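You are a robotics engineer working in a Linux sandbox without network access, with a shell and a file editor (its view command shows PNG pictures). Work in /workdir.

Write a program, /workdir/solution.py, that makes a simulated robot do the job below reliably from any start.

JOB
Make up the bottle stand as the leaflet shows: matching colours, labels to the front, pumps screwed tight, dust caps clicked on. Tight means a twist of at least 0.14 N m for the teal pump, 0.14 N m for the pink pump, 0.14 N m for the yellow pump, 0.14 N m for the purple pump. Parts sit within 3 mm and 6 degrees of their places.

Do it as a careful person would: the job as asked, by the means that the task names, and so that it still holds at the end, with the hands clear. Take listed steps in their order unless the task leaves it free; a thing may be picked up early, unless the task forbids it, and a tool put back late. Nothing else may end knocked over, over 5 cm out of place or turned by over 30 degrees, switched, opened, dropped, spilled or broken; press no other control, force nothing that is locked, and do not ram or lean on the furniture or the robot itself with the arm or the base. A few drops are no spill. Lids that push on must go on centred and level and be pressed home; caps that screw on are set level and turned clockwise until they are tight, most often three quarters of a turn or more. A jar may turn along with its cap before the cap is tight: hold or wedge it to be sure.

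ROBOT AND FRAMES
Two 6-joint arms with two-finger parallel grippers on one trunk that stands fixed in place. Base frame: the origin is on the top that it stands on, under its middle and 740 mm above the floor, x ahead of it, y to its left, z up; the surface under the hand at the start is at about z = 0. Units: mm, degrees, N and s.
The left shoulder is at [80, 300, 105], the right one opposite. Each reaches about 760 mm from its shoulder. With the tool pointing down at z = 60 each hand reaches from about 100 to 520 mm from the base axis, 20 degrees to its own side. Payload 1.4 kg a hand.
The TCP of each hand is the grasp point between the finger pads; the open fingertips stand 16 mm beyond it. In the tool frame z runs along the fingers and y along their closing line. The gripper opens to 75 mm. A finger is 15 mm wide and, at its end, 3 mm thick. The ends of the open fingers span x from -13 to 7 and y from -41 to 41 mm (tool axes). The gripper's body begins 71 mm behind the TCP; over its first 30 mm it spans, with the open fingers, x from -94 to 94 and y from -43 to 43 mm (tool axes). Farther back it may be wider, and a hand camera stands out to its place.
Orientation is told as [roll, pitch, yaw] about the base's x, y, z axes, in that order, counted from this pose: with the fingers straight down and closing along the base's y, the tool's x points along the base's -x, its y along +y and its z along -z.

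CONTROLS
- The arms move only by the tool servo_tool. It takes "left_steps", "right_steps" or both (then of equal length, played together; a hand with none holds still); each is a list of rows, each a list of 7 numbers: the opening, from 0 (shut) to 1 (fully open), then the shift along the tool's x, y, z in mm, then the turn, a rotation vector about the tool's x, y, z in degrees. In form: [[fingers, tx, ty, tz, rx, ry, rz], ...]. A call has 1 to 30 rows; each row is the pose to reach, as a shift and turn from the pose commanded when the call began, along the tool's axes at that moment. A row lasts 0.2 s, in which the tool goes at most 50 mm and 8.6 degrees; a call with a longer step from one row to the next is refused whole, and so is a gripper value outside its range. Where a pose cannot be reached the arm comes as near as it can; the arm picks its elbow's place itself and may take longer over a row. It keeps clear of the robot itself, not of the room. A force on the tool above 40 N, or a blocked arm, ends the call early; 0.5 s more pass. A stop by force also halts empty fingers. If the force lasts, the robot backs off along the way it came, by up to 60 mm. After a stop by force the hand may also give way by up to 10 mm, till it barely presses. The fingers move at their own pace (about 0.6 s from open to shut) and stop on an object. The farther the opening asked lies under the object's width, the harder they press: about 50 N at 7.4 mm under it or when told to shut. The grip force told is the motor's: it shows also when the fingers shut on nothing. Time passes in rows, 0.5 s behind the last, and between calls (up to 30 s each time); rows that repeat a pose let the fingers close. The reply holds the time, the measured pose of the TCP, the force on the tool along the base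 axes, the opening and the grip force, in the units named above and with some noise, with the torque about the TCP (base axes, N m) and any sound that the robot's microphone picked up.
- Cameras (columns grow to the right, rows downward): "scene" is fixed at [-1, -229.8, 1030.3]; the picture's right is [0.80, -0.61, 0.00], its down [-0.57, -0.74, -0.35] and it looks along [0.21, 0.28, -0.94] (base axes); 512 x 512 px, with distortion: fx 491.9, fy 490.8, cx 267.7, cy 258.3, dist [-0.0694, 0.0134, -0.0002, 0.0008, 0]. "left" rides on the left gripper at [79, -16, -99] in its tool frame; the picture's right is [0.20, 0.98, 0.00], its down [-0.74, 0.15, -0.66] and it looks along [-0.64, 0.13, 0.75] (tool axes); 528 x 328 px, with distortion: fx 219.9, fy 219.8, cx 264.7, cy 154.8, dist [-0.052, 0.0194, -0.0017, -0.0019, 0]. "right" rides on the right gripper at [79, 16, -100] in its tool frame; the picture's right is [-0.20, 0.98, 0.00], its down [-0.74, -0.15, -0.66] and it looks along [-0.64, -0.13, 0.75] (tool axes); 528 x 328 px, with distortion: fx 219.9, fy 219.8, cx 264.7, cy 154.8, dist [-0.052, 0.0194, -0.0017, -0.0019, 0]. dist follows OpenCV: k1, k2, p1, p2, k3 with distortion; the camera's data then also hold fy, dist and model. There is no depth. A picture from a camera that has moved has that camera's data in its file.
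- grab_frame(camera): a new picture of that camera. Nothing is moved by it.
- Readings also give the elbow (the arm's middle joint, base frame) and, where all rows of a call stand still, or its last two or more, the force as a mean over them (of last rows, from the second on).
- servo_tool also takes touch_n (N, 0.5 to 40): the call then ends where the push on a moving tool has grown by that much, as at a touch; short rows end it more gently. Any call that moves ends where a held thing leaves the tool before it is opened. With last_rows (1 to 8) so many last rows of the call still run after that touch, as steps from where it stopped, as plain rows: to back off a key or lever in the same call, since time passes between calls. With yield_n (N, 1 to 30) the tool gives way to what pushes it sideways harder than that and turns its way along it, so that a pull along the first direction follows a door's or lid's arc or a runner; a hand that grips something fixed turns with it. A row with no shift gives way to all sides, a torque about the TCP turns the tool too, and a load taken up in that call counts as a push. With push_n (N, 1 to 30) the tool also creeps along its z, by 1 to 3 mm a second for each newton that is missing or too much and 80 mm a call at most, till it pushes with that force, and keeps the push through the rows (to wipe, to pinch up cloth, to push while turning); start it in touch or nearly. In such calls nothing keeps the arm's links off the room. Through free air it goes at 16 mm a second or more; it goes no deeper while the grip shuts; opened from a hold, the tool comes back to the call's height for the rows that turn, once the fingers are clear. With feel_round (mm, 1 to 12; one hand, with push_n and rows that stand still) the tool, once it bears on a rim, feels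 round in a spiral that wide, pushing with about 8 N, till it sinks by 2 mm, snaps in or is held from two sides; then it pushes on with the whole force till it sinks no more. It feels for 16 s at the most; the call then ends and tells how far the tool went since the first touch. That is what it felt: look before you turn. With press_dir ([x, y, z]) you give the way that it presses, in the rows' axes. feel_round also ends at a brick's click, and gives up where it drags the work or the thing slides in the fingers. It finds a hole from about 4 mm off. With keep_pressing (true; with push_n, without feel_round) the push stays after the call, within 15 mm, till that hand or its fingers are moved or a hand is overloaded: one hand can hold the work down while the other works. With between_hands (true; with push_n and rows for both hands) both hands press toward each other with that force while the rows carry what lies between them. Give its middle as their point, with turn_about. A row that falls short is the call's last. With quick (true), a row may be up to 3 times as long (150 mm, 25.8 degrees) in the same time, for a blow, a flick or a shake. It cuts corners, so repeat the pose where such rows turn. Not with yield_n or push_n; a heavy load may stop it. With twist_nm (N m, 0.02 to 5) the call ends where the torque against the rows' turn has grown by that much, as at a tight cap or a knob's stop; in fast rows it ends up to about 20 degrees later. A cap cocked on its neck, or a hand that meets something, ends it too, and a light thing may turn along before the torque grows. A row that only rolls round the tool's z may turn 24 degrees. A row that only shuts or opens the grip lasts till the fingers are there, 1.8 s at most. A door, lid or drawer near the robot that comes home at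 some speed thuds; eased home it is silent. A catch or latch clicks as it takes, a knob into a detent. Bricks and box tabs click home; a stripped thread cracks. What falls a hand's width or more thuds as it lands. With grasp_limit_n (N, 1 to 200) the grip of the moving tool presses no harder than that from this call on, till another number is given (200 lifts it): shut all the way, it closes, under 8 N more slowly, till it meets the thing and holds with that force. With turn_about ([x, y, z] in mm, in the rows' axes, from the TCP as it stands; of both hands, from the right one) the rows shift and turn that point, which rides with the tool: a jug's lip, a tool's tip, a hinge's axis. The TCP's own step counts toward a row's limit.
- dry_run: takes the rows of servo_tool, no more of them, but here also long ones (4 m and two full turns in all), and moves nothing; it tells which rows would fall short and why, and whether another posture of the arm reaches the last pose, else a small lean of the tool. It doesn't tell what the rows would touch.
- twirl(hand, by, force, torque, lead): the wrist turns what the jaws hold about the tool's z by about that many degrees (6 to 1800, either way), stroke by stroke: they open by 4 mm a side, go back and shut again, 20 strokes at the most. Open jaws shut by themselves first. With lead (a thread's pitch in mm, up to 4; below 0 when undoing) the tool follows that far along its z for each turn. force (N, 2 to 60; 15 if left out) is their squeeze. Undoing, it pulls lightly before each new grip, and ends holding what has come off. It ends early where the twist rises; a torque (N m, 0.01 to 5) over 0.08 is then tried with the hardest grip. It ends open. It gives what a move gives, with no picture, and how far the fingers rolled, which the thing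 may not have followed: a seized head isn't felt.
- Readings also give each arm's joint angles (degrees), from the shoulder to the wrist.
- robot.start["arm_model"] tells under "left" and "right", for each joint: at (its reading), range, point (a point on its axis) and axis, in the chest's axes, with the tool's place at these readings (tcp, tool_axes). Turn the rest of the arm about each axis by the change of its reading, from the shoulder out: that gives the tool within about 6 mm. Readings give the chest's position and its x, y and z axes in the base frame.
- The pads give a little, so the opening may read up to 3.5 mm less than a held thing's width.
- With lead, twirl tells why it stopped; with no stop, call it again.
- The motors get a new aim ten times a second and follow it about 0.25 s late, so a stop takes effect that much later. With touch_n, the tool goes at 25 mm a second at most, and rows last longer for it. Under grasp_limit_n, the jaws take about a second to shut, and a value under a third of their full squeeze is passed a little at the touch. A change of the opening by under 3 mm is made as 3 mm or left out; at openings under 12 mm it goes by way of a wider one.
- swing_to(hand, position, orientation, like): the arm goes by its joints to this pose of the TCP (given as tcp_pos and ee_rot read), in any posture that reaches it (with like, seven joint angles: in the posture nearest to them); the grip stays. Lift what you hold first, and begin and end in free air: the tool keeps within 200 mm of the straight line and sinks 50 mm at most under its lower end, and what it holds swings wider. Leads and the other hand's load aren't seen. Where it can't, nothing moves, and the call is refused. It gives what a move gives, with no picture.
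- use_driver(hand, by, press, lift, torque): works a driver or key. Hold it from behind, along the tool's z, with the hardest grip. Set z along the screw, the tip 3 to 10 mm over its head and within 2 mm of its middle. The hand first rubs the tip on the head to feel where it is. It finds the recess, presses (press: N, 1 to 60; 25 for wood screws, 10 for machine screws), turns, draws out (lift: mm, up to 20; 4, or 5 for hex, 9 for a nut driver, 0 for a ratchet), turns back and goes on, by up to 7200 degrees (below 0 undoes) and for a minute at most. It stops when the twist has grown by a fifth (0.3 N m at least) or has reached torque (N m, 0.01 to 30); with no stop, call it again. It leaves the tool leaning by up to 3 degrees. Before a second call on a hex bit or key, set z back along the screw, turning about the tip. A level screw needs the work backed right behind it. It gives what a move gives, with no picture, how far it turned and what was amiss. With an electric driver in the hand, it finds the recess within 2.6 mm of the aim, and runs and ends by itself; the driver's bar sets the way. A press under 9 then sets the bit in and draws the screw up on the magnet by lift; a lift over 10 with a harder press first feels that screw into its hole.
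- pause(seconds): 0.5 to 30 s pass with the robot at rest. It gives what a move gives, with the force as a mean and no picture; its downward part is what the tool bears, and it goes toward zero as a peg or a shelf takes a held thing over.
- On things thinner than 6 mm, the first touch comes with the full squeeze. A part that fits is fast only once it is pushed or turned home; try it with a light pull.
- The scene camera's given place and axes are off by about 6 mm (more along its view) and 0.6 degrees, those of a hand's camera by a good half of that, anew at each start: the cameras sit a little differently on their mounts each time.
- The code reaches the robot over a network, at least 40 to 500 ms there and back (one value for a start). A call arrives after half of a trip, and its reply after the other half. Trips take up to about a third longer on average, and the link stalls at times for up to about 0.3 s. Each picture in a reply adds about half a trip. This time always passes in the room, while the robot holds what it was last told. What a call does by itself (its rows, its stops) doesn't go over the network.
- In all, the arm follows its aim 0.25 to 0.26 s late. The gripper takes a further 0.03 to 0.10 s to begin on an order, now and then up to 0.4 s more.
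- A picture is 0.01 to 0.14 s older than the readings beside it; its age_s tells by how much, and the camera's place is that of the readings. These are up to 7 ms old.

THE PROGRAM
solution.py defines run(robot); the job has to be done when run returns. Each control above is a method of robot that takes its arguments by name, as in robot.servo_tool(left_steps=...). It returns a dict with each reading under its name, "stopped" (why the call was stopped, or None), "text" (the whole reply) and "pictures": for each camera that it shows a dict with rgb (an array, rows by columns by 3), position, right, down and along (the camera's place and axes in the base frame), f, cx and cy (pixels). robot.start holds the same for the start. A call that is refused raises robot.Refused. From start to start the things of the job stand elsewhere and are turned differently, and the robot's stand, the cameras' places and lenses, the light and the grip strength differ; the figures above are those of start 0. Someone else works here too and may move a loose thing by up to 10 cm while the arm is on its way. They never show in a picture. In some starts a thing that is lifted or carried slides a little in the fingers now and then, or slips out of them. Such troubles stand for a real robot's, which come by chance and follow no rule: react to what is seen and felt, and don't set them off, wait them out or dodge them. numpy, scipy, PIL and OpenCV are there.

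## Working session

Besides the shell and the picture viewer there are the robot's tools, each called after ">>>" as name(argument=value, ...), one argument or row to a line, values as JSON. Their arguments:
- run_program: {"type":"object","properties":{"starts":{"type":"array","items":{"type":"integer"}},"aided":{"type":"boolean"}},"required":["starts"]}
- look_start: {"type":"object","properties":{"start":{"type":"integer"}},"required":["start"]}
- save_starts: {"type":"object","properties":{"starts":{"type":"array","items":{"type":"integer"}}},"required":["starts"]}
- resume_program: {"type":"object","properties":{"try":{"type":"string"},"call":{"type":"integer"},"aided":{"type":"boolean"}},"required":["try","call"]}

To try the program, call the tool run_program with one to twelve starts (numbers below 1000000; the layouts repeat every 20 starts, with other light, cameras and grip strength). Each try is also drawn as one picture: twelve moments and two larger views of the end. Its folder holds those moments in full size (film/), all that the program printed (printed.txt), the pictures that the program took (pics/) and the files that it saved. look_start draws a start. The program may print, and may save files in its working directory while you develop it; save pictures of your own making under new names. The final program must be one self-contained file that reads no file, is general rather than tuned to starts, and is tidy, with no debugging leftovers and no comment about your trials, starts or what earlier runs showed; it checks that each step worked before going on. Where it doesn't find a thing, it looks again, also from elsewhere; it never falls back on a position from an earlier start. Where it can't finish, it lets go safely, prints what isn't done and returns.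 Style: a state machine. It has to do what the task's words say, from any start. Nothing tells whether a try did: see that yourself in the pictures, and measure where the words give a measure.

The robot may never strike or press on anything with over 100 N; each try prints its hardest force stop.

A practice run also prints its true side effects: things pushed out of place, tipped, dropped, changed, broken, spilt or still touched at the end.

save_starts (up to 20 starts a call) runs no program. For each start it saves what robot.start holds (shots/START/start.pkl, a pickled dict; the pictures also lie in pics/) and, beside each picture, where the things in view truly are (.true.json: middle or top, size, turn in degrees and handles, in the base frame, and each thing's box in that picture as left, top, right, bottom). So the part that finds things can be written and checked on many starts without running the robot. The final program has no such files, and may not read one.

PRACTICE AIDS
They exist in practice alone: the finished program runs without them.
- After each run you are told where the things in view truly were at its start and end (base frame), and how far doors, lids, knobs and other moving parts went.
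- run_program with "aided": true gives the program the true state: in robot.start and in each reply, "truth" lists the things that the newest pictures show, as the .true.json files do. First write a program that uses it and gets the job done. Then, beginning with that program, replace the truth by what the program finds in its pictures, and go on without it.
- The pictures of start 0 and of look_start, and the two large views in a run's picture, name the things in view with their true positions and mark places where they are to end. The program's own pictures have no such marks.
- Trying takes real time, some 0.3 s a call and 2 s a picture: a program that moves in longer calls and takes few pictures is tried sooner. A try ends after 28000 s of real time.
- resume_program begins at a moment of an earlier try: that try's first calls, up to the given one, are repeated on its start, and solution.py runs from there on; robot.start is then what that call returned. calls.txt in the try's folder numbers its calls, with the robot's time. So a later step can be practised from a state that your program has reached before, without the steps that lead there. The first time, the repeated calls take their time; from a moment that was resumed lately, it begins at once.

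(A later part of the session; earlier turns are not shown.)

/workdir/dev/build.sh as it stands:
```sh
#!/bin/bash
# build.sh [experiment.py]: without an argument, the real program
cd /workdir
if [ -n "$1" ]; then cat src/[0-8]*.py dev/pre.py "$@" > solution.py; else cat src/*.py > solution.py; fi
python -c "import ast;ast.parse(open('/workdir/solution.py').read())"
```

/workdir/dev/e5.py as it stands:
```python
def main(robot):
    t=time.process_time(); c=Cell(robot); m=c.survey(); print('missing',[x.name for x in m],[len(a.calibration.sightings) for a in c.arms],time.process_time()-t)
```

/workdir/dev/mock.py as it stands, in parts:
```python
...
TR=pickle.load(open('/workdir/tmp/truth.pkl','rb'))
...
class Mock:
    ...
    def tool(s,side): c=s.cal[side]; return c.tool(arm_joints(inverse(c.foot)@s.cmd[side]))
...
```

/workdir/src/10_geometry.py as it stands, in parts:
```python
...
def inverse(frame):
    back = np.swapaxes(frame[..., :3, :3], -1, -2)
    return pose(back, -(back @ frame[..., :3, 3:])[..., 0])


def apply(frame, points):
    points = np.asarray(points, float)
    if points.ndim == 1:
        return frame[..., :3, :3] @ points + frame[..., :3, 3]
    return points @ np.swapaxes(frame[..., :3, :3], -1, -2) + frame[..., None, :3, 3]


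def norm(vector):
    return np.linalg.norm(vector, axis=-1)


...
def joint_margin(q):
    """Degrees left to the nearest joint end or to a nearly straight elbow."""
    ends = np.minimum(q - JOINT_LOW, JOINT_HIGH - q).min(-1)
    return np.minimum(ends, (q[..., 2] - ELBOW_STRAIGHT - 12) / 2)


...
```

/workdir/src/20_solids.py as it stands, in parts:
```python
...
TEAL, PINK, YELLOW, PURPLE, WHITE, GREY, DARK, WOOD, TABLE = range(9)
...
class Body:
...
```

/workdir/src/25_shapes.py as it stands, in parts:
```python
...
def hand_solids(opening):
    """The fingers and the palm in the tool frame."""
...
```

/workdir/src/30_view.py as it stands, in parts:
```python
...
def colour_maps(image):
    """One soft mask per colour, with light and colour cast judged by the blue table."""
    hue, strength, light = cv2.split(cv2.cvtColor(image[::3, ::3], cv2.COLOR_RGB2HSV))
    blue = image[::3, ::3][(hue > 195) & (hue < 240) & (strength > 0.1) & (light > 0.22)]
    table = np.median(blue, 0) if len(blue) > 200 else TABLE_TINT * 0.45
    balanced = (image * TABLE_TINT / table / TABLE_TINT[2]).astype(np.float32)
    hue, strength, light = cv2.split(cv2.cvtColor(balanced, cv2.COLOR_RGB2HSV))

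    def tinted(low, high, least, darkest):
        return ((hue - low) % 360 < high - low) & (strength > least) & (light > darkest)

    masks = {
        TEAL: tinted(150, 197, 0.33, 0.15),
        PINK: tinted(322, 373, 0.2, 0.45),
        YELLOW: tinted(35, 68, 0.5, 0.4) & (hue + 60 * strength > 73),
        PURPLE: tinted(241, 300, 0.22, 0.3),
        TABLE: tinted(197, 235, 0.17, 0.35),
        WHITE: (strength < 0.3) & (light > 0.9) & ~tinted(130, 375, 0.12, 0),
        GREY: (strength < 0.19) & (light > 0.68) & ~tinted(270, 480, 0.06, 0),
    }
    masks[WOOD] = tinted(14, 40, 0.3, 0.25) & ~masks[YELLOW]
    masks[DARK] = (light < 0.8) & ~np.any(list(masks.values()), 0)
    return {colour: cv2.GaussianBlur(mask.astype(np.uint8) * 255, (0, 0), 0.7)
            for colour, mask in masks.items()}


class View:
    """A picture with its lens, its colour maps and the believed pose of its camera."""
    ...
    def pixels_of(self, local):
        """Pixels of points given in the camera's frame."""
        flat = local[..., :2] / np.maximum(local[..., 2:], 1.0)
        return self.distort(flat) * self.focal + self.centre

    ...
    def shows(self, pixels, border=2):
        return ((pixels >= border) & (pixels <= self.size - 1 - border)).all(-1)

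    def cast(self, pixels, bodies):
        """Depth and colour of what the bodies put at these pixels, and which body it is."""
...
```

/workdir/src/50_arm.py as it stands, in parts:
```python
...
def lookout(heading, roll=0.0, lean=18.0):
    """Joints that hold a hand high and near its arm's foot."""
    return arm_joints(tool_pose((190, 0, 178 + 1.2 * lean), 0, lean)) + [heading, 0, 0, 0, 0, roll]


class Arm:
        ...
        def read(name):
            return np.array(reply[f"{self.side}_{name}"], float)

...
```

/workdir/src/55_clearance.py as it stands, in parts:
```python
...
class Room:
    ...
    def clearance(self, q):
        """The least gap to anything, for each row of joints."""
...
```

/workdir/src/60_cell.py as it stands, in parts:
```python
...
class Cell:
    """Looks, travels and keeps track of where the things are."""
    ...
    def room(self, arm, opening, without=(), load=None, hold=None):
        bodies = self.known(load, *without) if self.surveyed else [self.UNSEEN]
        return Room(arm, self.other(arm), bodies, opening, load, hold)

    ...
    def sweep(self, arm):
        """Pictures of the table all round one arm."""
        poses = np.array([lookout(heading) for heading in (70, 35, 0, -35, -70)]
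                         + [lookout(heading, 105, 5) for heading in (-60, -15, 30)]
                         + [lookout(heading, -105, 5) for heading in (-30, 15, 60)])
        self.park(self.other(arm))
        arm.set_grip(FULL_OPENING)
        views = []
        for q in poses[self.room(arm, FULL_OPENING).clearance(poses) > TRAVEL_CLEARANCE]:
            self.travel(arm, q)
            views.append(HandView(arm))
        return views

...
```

```bash
cd /workdir; cat > dev/t11.py <<'E'
from mock import *
r=Mock(0); c=Cell(r)
def cover(poses,a):
    v=View(r.start['pictures'][a.side]); G=np.moveaxis(np.mgrid[0:680:20,-760:761:20],0,-1); P=np.dstack([G,17+0*G[...,0]]).reshape(-1,3).astype(float); n=0
    cl=c.room(a,75).clearance(poses); print(a.side,cl.round(),joint_margin(poses).round())
    for q in poses[cl>22]:
        T=a.calibration.tool(q); v.pose=T@a.calibration.mount; L=apply(inverse(v.pose),P); px=v.pixels_of(L)
        n=n+(v.shows(px,15)&(L[:,2]>20)&(norm(L)<560)&(v.cast(px,[Body(hand_solids(75),T)])[2]<0))
    return n.reshape(G.shape[:2])
poses=np.array([lookout(h,0,l) for h,l in ((75,18),(60,-5),(38,18),(20,-5),(0,18),(-20,-5),(-38,18),(-60,-5),(-75,18))]+[lookout(h,105,5) for h in (-60,-15,30)]+[lookout(h,-105,5) for h in (-30,15,60)])
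n=sum(cover(poses,a) for a in c.arms)
for i,row in list(enumerate(n))[::-2]: print('%3d'%(20*i),''.join(str(min(9,k)) for k in row[::-1]))
A=np.array([t['centre'][:2] for n in TR for t in TR[n] if 'cap' in t['name'] or 'refill' in t['name']]); print(A.min(0),A.max(0))
E
python dev/t11.py
```

```text
left [37. 27. 37. 27. 37. 27. 37. 27. 15. 32. 41. 41. 41. 41. 41.] [ 8. -2.  8. -2.  8. -2.  8. -2.  8.  2.  2.  2.  2.  2.  2.]
right [15. 27. 37. 27. 37. 27. 37. 27. 37. 41. 41. 41. 41. 41. 32.] [ 8. -2.  8. -2.  8. -2.  8. -2.  8.  2.  2.  2.  2.  2.  2.]
660 00000000000000002222211111111000000000000000000011111112222210000000000000000
620 00000000000000133444444443221221100000000000112212334444444433100000000000000
580 00000000001114444555555566554322534543334543522245666555555444441111000000000
540 00111112324322565655555677764234546668886664543246677555555657522242321111100
500 11112334545433559877555677865456757888888874665455777655577895433454543321111
460 11444556676654668897665678856667989998889998986565877655679886646666665544321
420 24455555676777577888767588888998978999889887989988898576688877577767655554442
380 44555555566889899788877898889999978899998987999998888967888799898856555555544
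340 33556665555699889999999999899999889999999998899999899999999998899655556665532
300 33355777765778889999999999999998779998889997789999999999999998887756777755333
260 44444555666788889999887789998887899999999999878889998778899998888666655544444
220 34555555567889777776556656777789899999999999898777765665557777798766555555543
180 44444556666677665554434456687787667789998776678778665444445556677666665544444
140 33335555666677444522445556665667765554444556766656655554422544577666655554333
100 22233444445655433233566666666554666554445567645666666666533233455654444432222
 60 22222344445333443233566666677764443344444333446777666666533234433354444322222
 20 22222222333333321233356777666654322233333222345666677766333212333333222222121
[ 102. -715.] [473. 587.]
```

```bash
cd /workdir; python - <<'E'
import re
p='src/60_cell.py'; s=open(p).read()
s=s.replace("""[lookout(heading) for heading in (70, 35, 0, -35, -70)]
""","""[lookout(18 * step, 0, 2 if step % 2 else 18) for step in range(4, -5, -1)]
""")
open(p,'w').write(s)
p='src/30_view.py'; s=open(p).read()
s=s.replace("""    masks = {
        TEAL""","""    bleached = image.min(-1) > 0.88
    masks = {
        TEAL""")
s=s.replace("""~tinted(130, 375, 0.12, 0),""","""~tinted(130, 375, 0.12, 0) | bleached,""").replace("""~tinted(270, 480, 0.06, 0),""","""~tinted(270, 480, 0.06, 0) & ~bleached,""")
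open(p,'w').write(s)
E
dev/build.sh dev/e5.py; df -h /workdir | tail -1; du -sh runs/008_start5
```

```text
/dev/vda        252G  2.1G   80G   3% /
50M	runs/008_start5
```

>>> run_program(
  starts=[20,21,22,23,24,25,26,27,28,29],
  aided=true,
)

```text
start 20: the program ran to its end; ended at 181 s after 114 calls; force stops 0; side effects: none; picture: runs/015_start20/film.png
truly, at the start (base frame, mm): teal refill bottle middle [330.0, 377.0, 43.0], turned -25.0 degrees; pink refill bottle middle [256.0, 238.0, 43.0], turned -88.0 degrees; yellow refill bottle middle [190.0, 383.0, 43.0], turned -96.0 degrees; purple refill bottle middle [363.0, 287.0, 43.0], turned 54.0 degrees; teal pump middle [334.0, -226.0, 69.0], turned -90.0 degrees; dust cap middle [250.0, -300.0, 17.0], turned -90.0 degrees; pink pump middle [224.0, -226.0, 69.0], turned -90.0 degrees; dust cap middle [170.0, -368.0, 17.0], turned 100.0 degrees; yellow pump middle [389.0, -226.0, 69.0], turned -90.0 degrees; dust cap middle [430.0, -325.0, 17.0], turned -112.0 degrees; purple pump middle [279.0, -226.0, 69.0], turned -90.0 degrees; dust cap middle [269.0, -408.0, 17.0], turned -108.0 degrees; pump holder middle [306.0, -226.0, 38.0], turned 0.0 degrees; bottle stand middle [312.0, 50.0, 17.0], turned -90.0 degrees; bottle stand leaflet middle [607.0, -12.0, 133.0], turned -97.0 degrees
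truly, at the end (base frame, mm): teal refill bottle middle [330.0, 377.0, 43.0], turned -25.0 degrees; pink refill bottle middle [256.0, 238.0, 43.0], turned -88.0 degrees; yellow refill bottle middle [190.0, 383.0, 43.0], turned -96.0 degrees; purple refill bottle middle [363.0, 287.0, 43.0], turned 54.0 degrees; teal pump middle [334.0, -226.0, 69.0], turned -90.0 degrees; dust cap middle [250.0, -300.0, 17.0], turned -90.0 degrees; pink pump middle [224.0, -226.0, 69.0], turned -90.0 degrees; yellow pump middle [389.0, -226.0, 69.0], turned -90.0 degrees; dust cap middle [430.0, -325.0, 17.0], turned -112.0 degrees; purple pump middle [279.0, -226.0, 69.0], turned -90.0 degrees; dust cap middle [269.0, -408.0, 17.0], turned -108.0 degrees; bottle stand middle [312.0, 50.0, 17.0], turned -90.0 degrees; pump holder middle [306.0, -226.0, 38.0], turned 0.0 degrees; bottle stand leaflet middle [607.0, -12.0, 133.0], turned -97.0 degrees
missing [] [22, 19] 19.047345558

start 21: the program ran to its end; ended at 160 s after 114 calls; force stops 0; side effects: none; picture: runs/015_start21/film.png
truly, at the start (base frame, mm): teal refill bottle middle [451.0, 334.0, 43.0], turned -96.0 degrees; pink refill bottle middle [179.0, 245.0, 43.0], turned -105.0 degrees; yellow refill bottle middle [205.0, 371.0, 43.0], turned -115.0 degrees; purple refill bottle middle [376.0, 357.0, 43.0], turned -100.0 degrees; teal pump middle [260.0, -171.0, 69.0], turned -92.0 degrees; dust cap middle [247.0, -253.0, 17.0], turned 157.0 degrees; pink pump middle [150.0, -167.0, 69.0], turned -92.0 degrees; yellow pump middle [315.0, -173.0, 69.0], turned -92.0 degrees; dust cap middle [415.0, -246.0, 17.0], turned -106.0 degrees; purple pump middle [205.0, -169.0, 69.0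], turned -92.0 degrees; dust cap middle [266.0, -336.0, 17.0], turned -72.0 degrees; pump holder middle [233.0, -170.0, 38.0], turned -2.0 degrees; bottle stand middle [312.0, 100.0, 17.0], turned -90.0 degrees; bottle stand leaflet middle [626.0, 104.0, 133.0], turned -90.0 degrees
truly, at the end (base frame, mm): teal refill bottle middle [451.0, 334.0, 43.0], turned -96.0 degrees; pink refill bottle middle [179.0, 245.0, 43.0], turned -105.0 degrees; yellow refill bottle middle [205.0, 371.0, 43.0], turned -115.0 degrees; purple refill bottle middle [376.0, 357.0, 43.0], turned -100.0 degrees; teal pump middle [260.0, -171.0, 69.0], turned -92.0 degrees; dust cap middle [247.0, -253.0, 17.0], turned 157.0 degrees; pink pump middle [150.0, -167.0, 69.0], turned -92.0 degrees; dust cap middle [171.0, -340.0, 17.0], turned -80.0 degrees; yellow pump middle [315.0, -173.0, 69.0], turned -92.0 degrees; dust cap middle [415.0, -246.0, 17.0], turned -106.0 degrees; purple pump middle [205.0, -169.0, 69.0], turned -92.0 degrees; dust cap middle [266.0, -336.0, 17.0], turned -72.0 degrees; bottle stand middle [312.0, 100.0, 17.0], turned -90.0 degrees; pump holder middle [233.0, -170.0, 38.0], turned -2.0 degrees; bottle stand leaflet middle [626.0, 104.0, 133.0], turned -90.0 degrees
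missing [] [23, 18] 18.14147362

start 22: the program ran to its end; ended at 174 s after 114 calls; force stops 0; side effects: none; picture: runs/015_start22/film.png
truly, at the start (base frame, mm): teal refill bottle middle [402.0, 541.0, 43.0], turned -76.0 degrees; pink refill bottle middle [234.0, 419.0, 43.0], turned -117.0 degrees; yellow refill bottle middle [128.0, 422.0, 43.0], turned -88.0 degrees; purple refill bottle middle [307.0, 461.0, 43.0], turned 76.0 degrees; teal pump middle [369.0, -31.0, 69.0], turned -97.0 degrees; dust cap middle [203.0, -141.0, 17.0], turned -107.0 degrees; pink pump middle [259.0, -18.0, 69.0], turned -97.0 degrees; dust cap middle [219.0, -200.0, 17.0], turned -54.0 degrees; yellow pump middle [423.0, -37.0, 69.0], turned -97.0 degrees; dust cap middle [281.0, -161.0, 17.0], turned -20.0 degrees; purple pump middle [314.0, -25.0, 69.0], turned -97.0 degrees; dust cap middle [404.0, -239.0, 17.0], turned -56.0 degrees; bottle stand middle [312.0, 200.0, 17.0], turned -90.0 degrees; bottle stand leaflet middle [601.0, 307.0, 133.0], turned -73.0 degrees; pump holder middle [341.0, -28.0, 38.0], turned -7.0 degrees
truly, at the end (base frame, mm): teal refill bottle middle [402.0, 541.0, 43.0], turned -76.0 degrees; pink refill bottle middle [234.0, 419.0, 43.0], turned -117.0 degrees; yellow refill bottle middle [128.0, 422.0, 43.0], turned -88.0 degrees; purple refill bottle middle [307.0, 461.0, 43.0], turned 76.0 degrees; teal pump middle [369.0, -31.0, 69.0], turned -97.0 degrees; dust cap middle [203.0, -141.0, 17.0], turned -107.0 degrees; pink pump middle [259.0, -18.0, 69.0], turned -97.0 degrees; dust cap middle [219.0, -200.0, 17.0], turned -54.0 degrees; yellow pump middle [423.0, -37.0, 69.0], turned -97.0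 degrees; dust cap middle [281.0, -161.0, 17.0], turned -20.0 degrees; purple pump middle [314.0, -25.0, 69.0], turned -97.0 degrees; dust cap middle [404.0, -239.0, 17.0], turned -56.0 degrees; pump holder middle [341.0, -28.0, 38.0], turned -7.0 degrees; bottle stand middle [312.0, 200.0, 17.0], turned -90.0 degrees; bottle stand leaflet middle [601.0, 307.0, 133.0], turned -73.0 degrees
missing [] [23, 17] 18.013478356

start 23: the program ran to its end; ended at 187 s after 114 calls; force stops 0; side effects: none; picture: runs/015_start23/film.png
truly, at the start (base frame, mm): teal refill bottle middle [447.0, 287.0, 43.0], turned -54.0 degrees; yellow refill bottle middle [120.0, 137.0, 43.0], turned -91.0 degrees; purple refill bottle middle [402.0, 168.0, 43.0], turned -134.0 degrees; teal pump middle [301.0, -253.0, 69.0], turned -90.0 degrees; dust cap middle [124.0, -404.0, 17.0], turned -56.0 degrees; pink pump middle [191.0, -252.0, 69.0], turned -90.0 degrees; dust cap middle [284.0, -446.0, 17.0], turned 2.0 degrees; yellow pump middle [356.0, -253.0, 69.0], turned -90.0 degrees; dust cap middle [440.0, -405.0, 17.0], turned -98.0 degrees; purple pump middle [246.0, -252.0, 69.0], turned -90.0 degrees; dust cap middle [209.0, -447.0, 17.0], turned -98.0 degrees; pump holder middle [273.0, -253.0, 38.0], turned 0.0 degrees; bottle stand leaflet middle [550.0, -86.0, 133.0], turned -89.0 degrees; bottle stand middle [313.0, -50.0, 17.0], turned -90.0 degrees
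truly, at the end (base frame, mm): teal refill bottle middle [447.0, 287.0, 43.0], turned -54.0 degrees; pink refill bottle middle [265.0, 160.0, 43.0], turned -134.0 degrees; yellow refill bottle middle [120.0, 137.0, 43.0], turned -91.0 degrees; purple refill bottle middle [402.0, 168.0, 43.0], turned -134.0 degrees; teal pump middle [301.0, -253.0, 69.0], turned -90.0 degrees; dust cap middle [124.0, -404.0, 17.0], turned -56.0 degrees; pink pump middle [191.0, -252.0, 69.0], turned -90.0 degrees; dust cap middle [284.0, -446.0, 17.0], turned 2.0 degrees; yellow pump middle [356.0, -253.0, 69.0], turned -90.0 degrees; dust cap middle [440.0, -405.0, 17.0], turned -98.0 degrees; purple pump middle [246.0, -252.0, 69.0], turned -90.0 degrees; dust cap middle [209.0, -447.0, 17.0], turned -98.0 degrees; pump holder middle [273.0, -253.0, 38.0], turned 0.0 degrees; bottle stand middle [313.0, -50.0, 17.0], turned -90.0 degrees; bottle stand leaflet middle [550.0, -86.0, 133.0], turned -89.0 degrees
missing [] [19, 21] 18.681236426

start 24: the program ran to its end; ended at 164 s after 114 calls; force stops 0; side effects: none; picture: runs/015_start24/film.png
truly, at the start (base frame, mm): teal refill bottle middle [363.0, 204.0, 43.0], turned -38.0 degrees; pink refill bottle middle [138.0, 111.0, 43.0], turned -84.0 degrees; yellow refill bottle middle [214.0, 81.0, 43.0], turned 100.0 degrees; purple refill bottle middle [258.0, 163.0, 43.0], turned -89.0 degrees; teal pump middle [367.0, -368.0, 69.0], turned -88.0 degrees; dust cap middle [163.0, -437.0, 17.0], turned -97.0 degrees; pink pump middle [258.0, -372.0, 69.0], turned -88.0 degrees; dust cap middle [223.0, -490.0, 17.0], turned 133.0 degrees; yellow pump middle [422.0, -366.0, 69.0], turned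 -88.0 degrees; dust cap middle [403.0, -469.0, 17.0], turned -90.0 degrees; purple pump middle [312.0, -370.0, 69.0], turned -88.0 degrees; dust cap middle [323.0, -476.0, 17.0], turned -122.0 degrees; pump holder middle [340.0, -369.0, 38.0], turned 2.0 degrees; bottle stand leaflet middle [522.0, -35.0, 133.0], turned -86.0 degrees; bottle stand middle [312.0, -100.0, 17.0], turned -90.0 degrees
truly, at the end (base frame, mm): teal refill bottle middle [363.0, 204.0, 43.0], turned -38.0 degrees; pink refill bottle middle [138.0, 111.0, 43.0], turned -84.0 degrees; yellow refill bottle middle [214.0, 81.0, 43.0], turned 100.0 degrees; purple refill bottle middle [258.0, 163.0, 43.0], turned -89.0 degrees; teal pump middle [367.0, -368.0, 69.0], turned -88.0 degrees; dust cap middle [163.0, -437.0, 17.0], turned -97.0 degrees; pink pump middle [258.0, -372.0, 69.0], turned -88.0 degrees; dust cap middle [223.0, -490.0, 17.0], turned 133.0 degrees; yellow pump middle [422.0, -366.0, 69.0], turned -88.0 degrees; dust cap middle [403.0, -469.0, 17.0], turned -90.0 degrees; purple pump middle [312.0, -370.0, 69.0], turned -88.0 degrees; dust cap middle [323.0, -476.0, 17.0], turned -122.0 degrees; pump holder middle [340.0, -369.0, 38.0], turned 2.0 degrees; bottle stand middle [312.0, -100.0, 17.0], turned -90.0 degrees; bottle stand leaflet middle [522.0, -35.0, 133.0], turned -86.0 degrees
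missing [] [17, 22] 18.87216119

start 25: the program ran to its end; ended at 163 s after 114 calls; force stops 0; side effects: none; picture: runs/015_start25/film.png
truly, at the start (base frame, mm): teal refill bottle middle [473.0, 283.0, 43.0], turned -60.0 degrees; pink refill bottle middle [215.0, 223.0, 43.0], turned -140.0 degrees; yellow refill bottle middle [302.0, 238.0, 43.0], turned -105.0 degrees; purple refill bottle middle [443.0, 112.0, 43.0], turned -121.0 degrees; teal pump middle [301.0, -210.0, 69.0], turned -91.0 degrees; dust cap middle [238.0, -324.0, 17.0], turned -35.0 degrees; pink pump middle [192.0, -208.0, 69.0], turned -91.0 degrees; yellow pump middle [356.0, -211.0, 69.0], turned -91.0 degrees; dust cap middle [385.0, -342.0, 17.0], turned -112.0 degrees; purple pump middle [247.0, -209.0, 69.0], turned -91.0 degrees; dust cap middle [301.0, -401.0, 17.0], turned -100.0 degrees; pump holder middle [274.0, -210.0, 38.0], turned -1.0 degrees; bottle stand middle [312.0, 0.0, 17.0], turned -90.0 degrees; bottle stand leaflet middle [594.0, 6.0, 133.0], turned -91.0 degrees
truly, at the end (base frame, mm): teal refill bottle middle [473.0, 283.0, 43.0], turned -60.0 degrees; pink refill bottle middle [215.0, 223.0, 43.0], turned -140.0 degrees; purple refill bottle middle [443.0, 112.0, 43.0], turned -121.0 degrees; teal pump middle [301.0, -210.0, 69.0], turned -91.0 degrees; dust cap middle [238.0, -324.0, 17.0], turned -35.0 degrees; pink pump middle [192.0, -208.0, 69.0], turned -91.0 degrees; dust cap middle [189.0, -421.0, 17.0], turned -88.0 degrees; yellow pump middle [356.0, -211.0, 69.0], turned -91.0 degrees; dust cap middle [385.0, -342.0, 17.0], turned -112.0 degrees; purple pump middle [247.0, -209.0, 69.0], turned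 -91.0 degrees; dust cap middle [301.0, -401.0, 17.0], turned -100.0 degrees; bottle stand middle [312.0, 0.0, 17.0], turned -90.0 degrees; pump holder middle [274.0, -210.0, 38.0], turned -1.0 degrees; bottle stand leaflet middle [594.0, 6.0, 133.0], turned -91.0 degrees
missing [] [20, 19] 18.064277050999998

start 26: the program ran to its end; ended at 182 s after 114 calls; force stops 0; side effects: none; picture: runs/015_start26/film.png
truly, at the start (base frame, mm): teal refill bottle middle [329.0, 323.0, 43.0], turned 162.0 degrees; pink refill bottle middle [150.0, 95.0, 43.0], turned -80.0 degrees; yellow refill bottle middle [179.0, 240.0, 43.0], turned -103.0 degrees; purple refill bottle middle [337.0, 237.0, 43.0], turned -94.0 degrees; teal pump middle [358.0, -230.0, 69.0], turned -76.0 degrees; dust cap middle [134.0, -221.0, 17.0], turned -79.0 degrees; pink pump middle [251.0, -256.0, 69.0], turned -76.0 degrees; yellow pump middle [412.0, -217.0, 69.0], turned -76.0 degrees; dust cap middle [424.0, -339.0, 17.0], turned -83.0 degrees; purple pump middle [307.0, -238.0, 78.0], turned -88.0 degrees; dust cap middle [341.0, -369.0, 17.0], turned -125.0 degrees; pump holder middle [331.0, -236.0, 38.0], turned 14.0 degrees; bottle stand leaflet middle [605.0, 86.0, 133.0], turned -99.0 degrees; bottle stand middle [312.0, 0.0, 17.0], turned -90.0 degrees
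truly, at the end (base frame, mm): teal refill bottle middle [329.0, 323.0, 43.0], turned 162.0 degrees; pink refill bottle middle [150.0, 95.0, 43.0], turned -80.0 degrees; yellow refill bottle middle [179.0, 240.0, 43.0], turned -103.0 degrees; purple refill bottle middle [337.0, 237.0, 43.0], turned -94.0 degrees; teal pump middle [358.0, -230.0, 69.0], turned -76.0 degrees; dust cap middle [134.0, -221.0, 17.0], turned -79.0 degrees; pink pump middle [251.0, -256.0, 69.0], turned -76.0 degrees; dust cap middle [148.0, -360.0, 17.0], turned -115.0 degrees; yellow pump middle [412.0, -217.0, 69.0], turned -76.0 degrees; dust cap middle [424.0, -339.0, 17.0], turned -83.0 degrees; purple pump middle [307.0, -238.0, 78.0], turned -88.0 degrees; dust cap middle [341.0, -369.0, 17.0], turned -125.0 degrees; bottle stand middle [312.0, 0.0, 17.0], turned -90.0 degrees; pump holder middle [331.0, -236.0, 38.0], turned 14.0 degrees
missing [] [19, 20] 19.131651775

start 27: the program ran to its end; ended at 172 s after 114 calls; force stops 0; side effects: none; picture: runs/015_start27/film.png
truly, at the start (base frame, mm): teal refill bottle middle [388.0, 529.0, 43.0], turned -90.0 degrees; yellow refill bottle middle [253.0, 460.0, 43.0], turned -52.0 degrees; purple refill bottle middle [386.0, 406.0, 43.0], turned -117.0 degrees; teal pump middle [361.0, -28.0, 69.0], turned -101.0 degrees; dust cap middle [157.0, -179.0, 17.0], turned 88.0 degrees; pink pump middle [253.0, -7.0, 69.0], turned -101.0 degrees; dust cap middle [226.0, -237.0, 17.0], turned 41.0 degrees; yellow pump middle [415.0, -38.0, 69.0], turned -101.0 degrees; dust cap middle [395.0, -197.0, 17.0], turned -74.0 degrees; purple pump middle [307.0, -18.0, 69.0], turned -101.0 degrees;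 bottle stand middle [312.0, 200.0, 17.0], turned -90.0 degrees; bottle stand leaflet middle [612.0, 167.0, 133.0], turned -97.0 degrees; pump holder middle [334.0, -23.0, 38.0], turned -11.0 degrees
truly, at the end (base frame, mm): teal refill bottle middle [388.0, 529.0, 43.0], turned -90.0 degrees; pink refill bottle middle [142.0, 409.0, 43.0], turned -139.0 degrees; yellow refill bottle middle [253.0, 460.0, 43.0], turned -52.0 degrees; purple refill bottle middle [386.0, 406.0, 43.0], turned -117.0 degrees; teal pump middle [361.0, -28.0, 69.0], turned -101.0 degrees; pink pump middle [253.0, -7.0, 69.0], turned -101.0 degrees; yellow pump middle [415.0, -38.0, 69.0], turned -101.0 degrees; dust cap middle [395.0, -197.0, 17.0], turned -74.0 degrees; purple pump middle [307.0, -18.0, 69.0], turned -101.0 degrees; dust cap middle [312.0, -255.0, 17.0], turned -111.0 degrees; pump holder middle [334.0, -23.0, 38.0], turned -11.0 degrees; bottle stand middle [312.0, 200.0, 17.0], turned -90.0 degrees; bottle stand leaflet middle [612.0, 167.0, 133.0], turned -97.0 degrees
missing [] [24, 16] 18.869959437000002

start 28: the program ran to its end; ended at 182 s after 114 calls; force stops 0; side effects: none; picture: runs/015_start28/film.png
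truly, at the start (base frame, mm): teal refill bottle middle [334.0, 241.0, 43.0], turned -48.0 degrees; pink refill bottle middle [188.0, 133.0, 43.0], turned -97.0 degrees; yellow refill bottle middle [251.0, 216.0, 43.0], turned -71.0 degrees; purple refill bottle middle [390.0, 113.0, 43.0], turned -131.0 degrees; teal pump middle [309.0, -340.0, 69.0], turned -97.0 degrees; dust cap middle [217.0, -450.0, 17.0], turned -63.0 degrees; pink pump middle [200.0, -328.0, 69.0], turned -97.0 degrees; dust cap middle [201.0, -512.0, 17.0], turned -71.0 degrees; yellow pump middle [364.0, -347.0, 69.0], turned -97.0 degrees; dust cap middle [462.0, -397.0, 17.0], turned -121.0 degrees; purple pump middle [255.0, -334.0, 69.0], turned -97.0 degrees; dust cap middle [343.0, -508.0, 17.0], turned 57.0 degrees; pump holder middle [282.0, -337.0, 38.0], turned -7.0 degrees; bottle stand middle [312.0, -100.0, 17.0], turned -90.0 degrees; bottle stand leaflet middle [547.0, -23.0, 133.0], turned -86.0 degrees
truly, at the end (base frame, mm): teal refill bottle middle [334.0, 241.0, 43.0], turned -48.0 degrees; pink refill bottle middle [188.0, 133.0, 43.0], turned -97.0 degrees; yellow refill bottle middle [251.0, 216.0, 43.0], turned -71.0 degrees; purple refill bottle middle [390.0, 113.0, 43.0], turned -131.0 degrees; teal pump middle [309.0, -340.0, 69.0], turned -97.0 degrees; dust cap middle [217.0, -450.0, 17.0], turned -63.0 degrees; pink pump middle [200.0, -328.0, 69.0], turned -97.0 degrees; dust cap middle [201.0, -512.0, 17.0], turned -71.0 degrees; yellow pump middle [364.0, -347.0, 69.0], turned -97.0 degrees; dust cap middle [462.0, -397.0, 17.0], turned -121.0 degrees; purple pump middle [255.0, -334.0, 69.0], turned -97.0 degrees; dust cap middle [343.0, -508.0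, 17.0], turned 57.0 degrees; pump holder middle [282.0, -337.0, 38.0], turned -7.0 degrees; bottle stand middle [312.0, -100.0, 17.0], turned -90.0 degrees; bottle stand leaflet middle [547.0, -23.0, 133.0], turned -86.0 degrees
missing [] [18, 21] 18.936676322

start 29: the program ran to its end; ended at 184 s after 114 calls; force stops 0; side effects: none; picture: runs/015_start29/film.png
truly, at the start (base frame, mm): teal refill bottle middle [441.0, 587.0, 43.0], turned -48.0 degrees; pink refill bottle middle [138.0, 384.0, 43.0], turned -84.0 degrees; yellow refill bottle middle [174.0, 578.0, 43.0], turned -43.0 degrees; purple refill bottle middle [345.0, 546.0, 43.0], turned -106.0 degrees; teal pump middle [226.0, 52.0, 69.0], turned -90.0 degrees; dust cap middle [116.0, -50.0, 17.0], turned -81.0 degrees; pink pump middle [116.0, 51.0, 69.0], turned -90.0 degrees; dust cap middle [271.0, -180.0, 17.0], turned -75.0 degrees; yellow pump middle [281.0, 53.0, 69.0], turned -90.0 degrees; dust cap middle [390.0, -7.0, 17.0], turned -60.0 degrees; purple pump middle [171.0, 52.0, 69.0], turned -90.0 degrees; dust cap middle [199.0, -39.0, 17.0], turned -76.0 degrees; bottle stand middle [312.0, 300.0, 17.0], turned -90.0 degrees; bottle stand leaflet middle [626.0, 315.0, 133.0], turned -84.0 degrees; pump holder middle [198.0, 52.0, 38.0], turned 0.0 degrees
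truly, at the end (base frame, mm): teal refill bottle middle [441.0, 587.0, 43.0], turned -48.0 degrees; pink refill bottle middle [138.0, 384.0, 43.0], turned -84.0 degrees; yellow refill bottle middle [174.0, 578.0, 43.0], turned -43.0 degrees; purple refill bottle middle [345.0, 546.0, 43.0], turned -106.0 degrees; teal pump middle [226.0, 52.0, 69.0], turned -90.0 degrees; dust cap middle [116.0, -50.0, 17.0], turned -81.0 degrees; pink pump middle [116.0, 51.0, 69.0], turned -90.0 degrees; dust cap middle [271.0, -180.0, 17.0], turned -75.0 degrees; yellow pump middle [281.0, 53.0, 69.0], turned -90.0 degrees; dust cap middle [390.0, -7.0, 17.0], turned -60.0 degrees; purple pump middle [171.0, 52.0, 69.0], turned -90.0 degrees; dust cap middle [199.0, -39.0, 17.0], turned -76.0 degrees; bottle stand middle [312.0, 300.0, 17.0], turned -90.0 degrees; pump holder middle [198.0, 52.0, 38.0], turned 0.0 degrees; bottle stand leaflet middle [626.0, 315.0, 133.0], turned -84.0 degrees
missing [] [25, 14] 18.297156645999998
```

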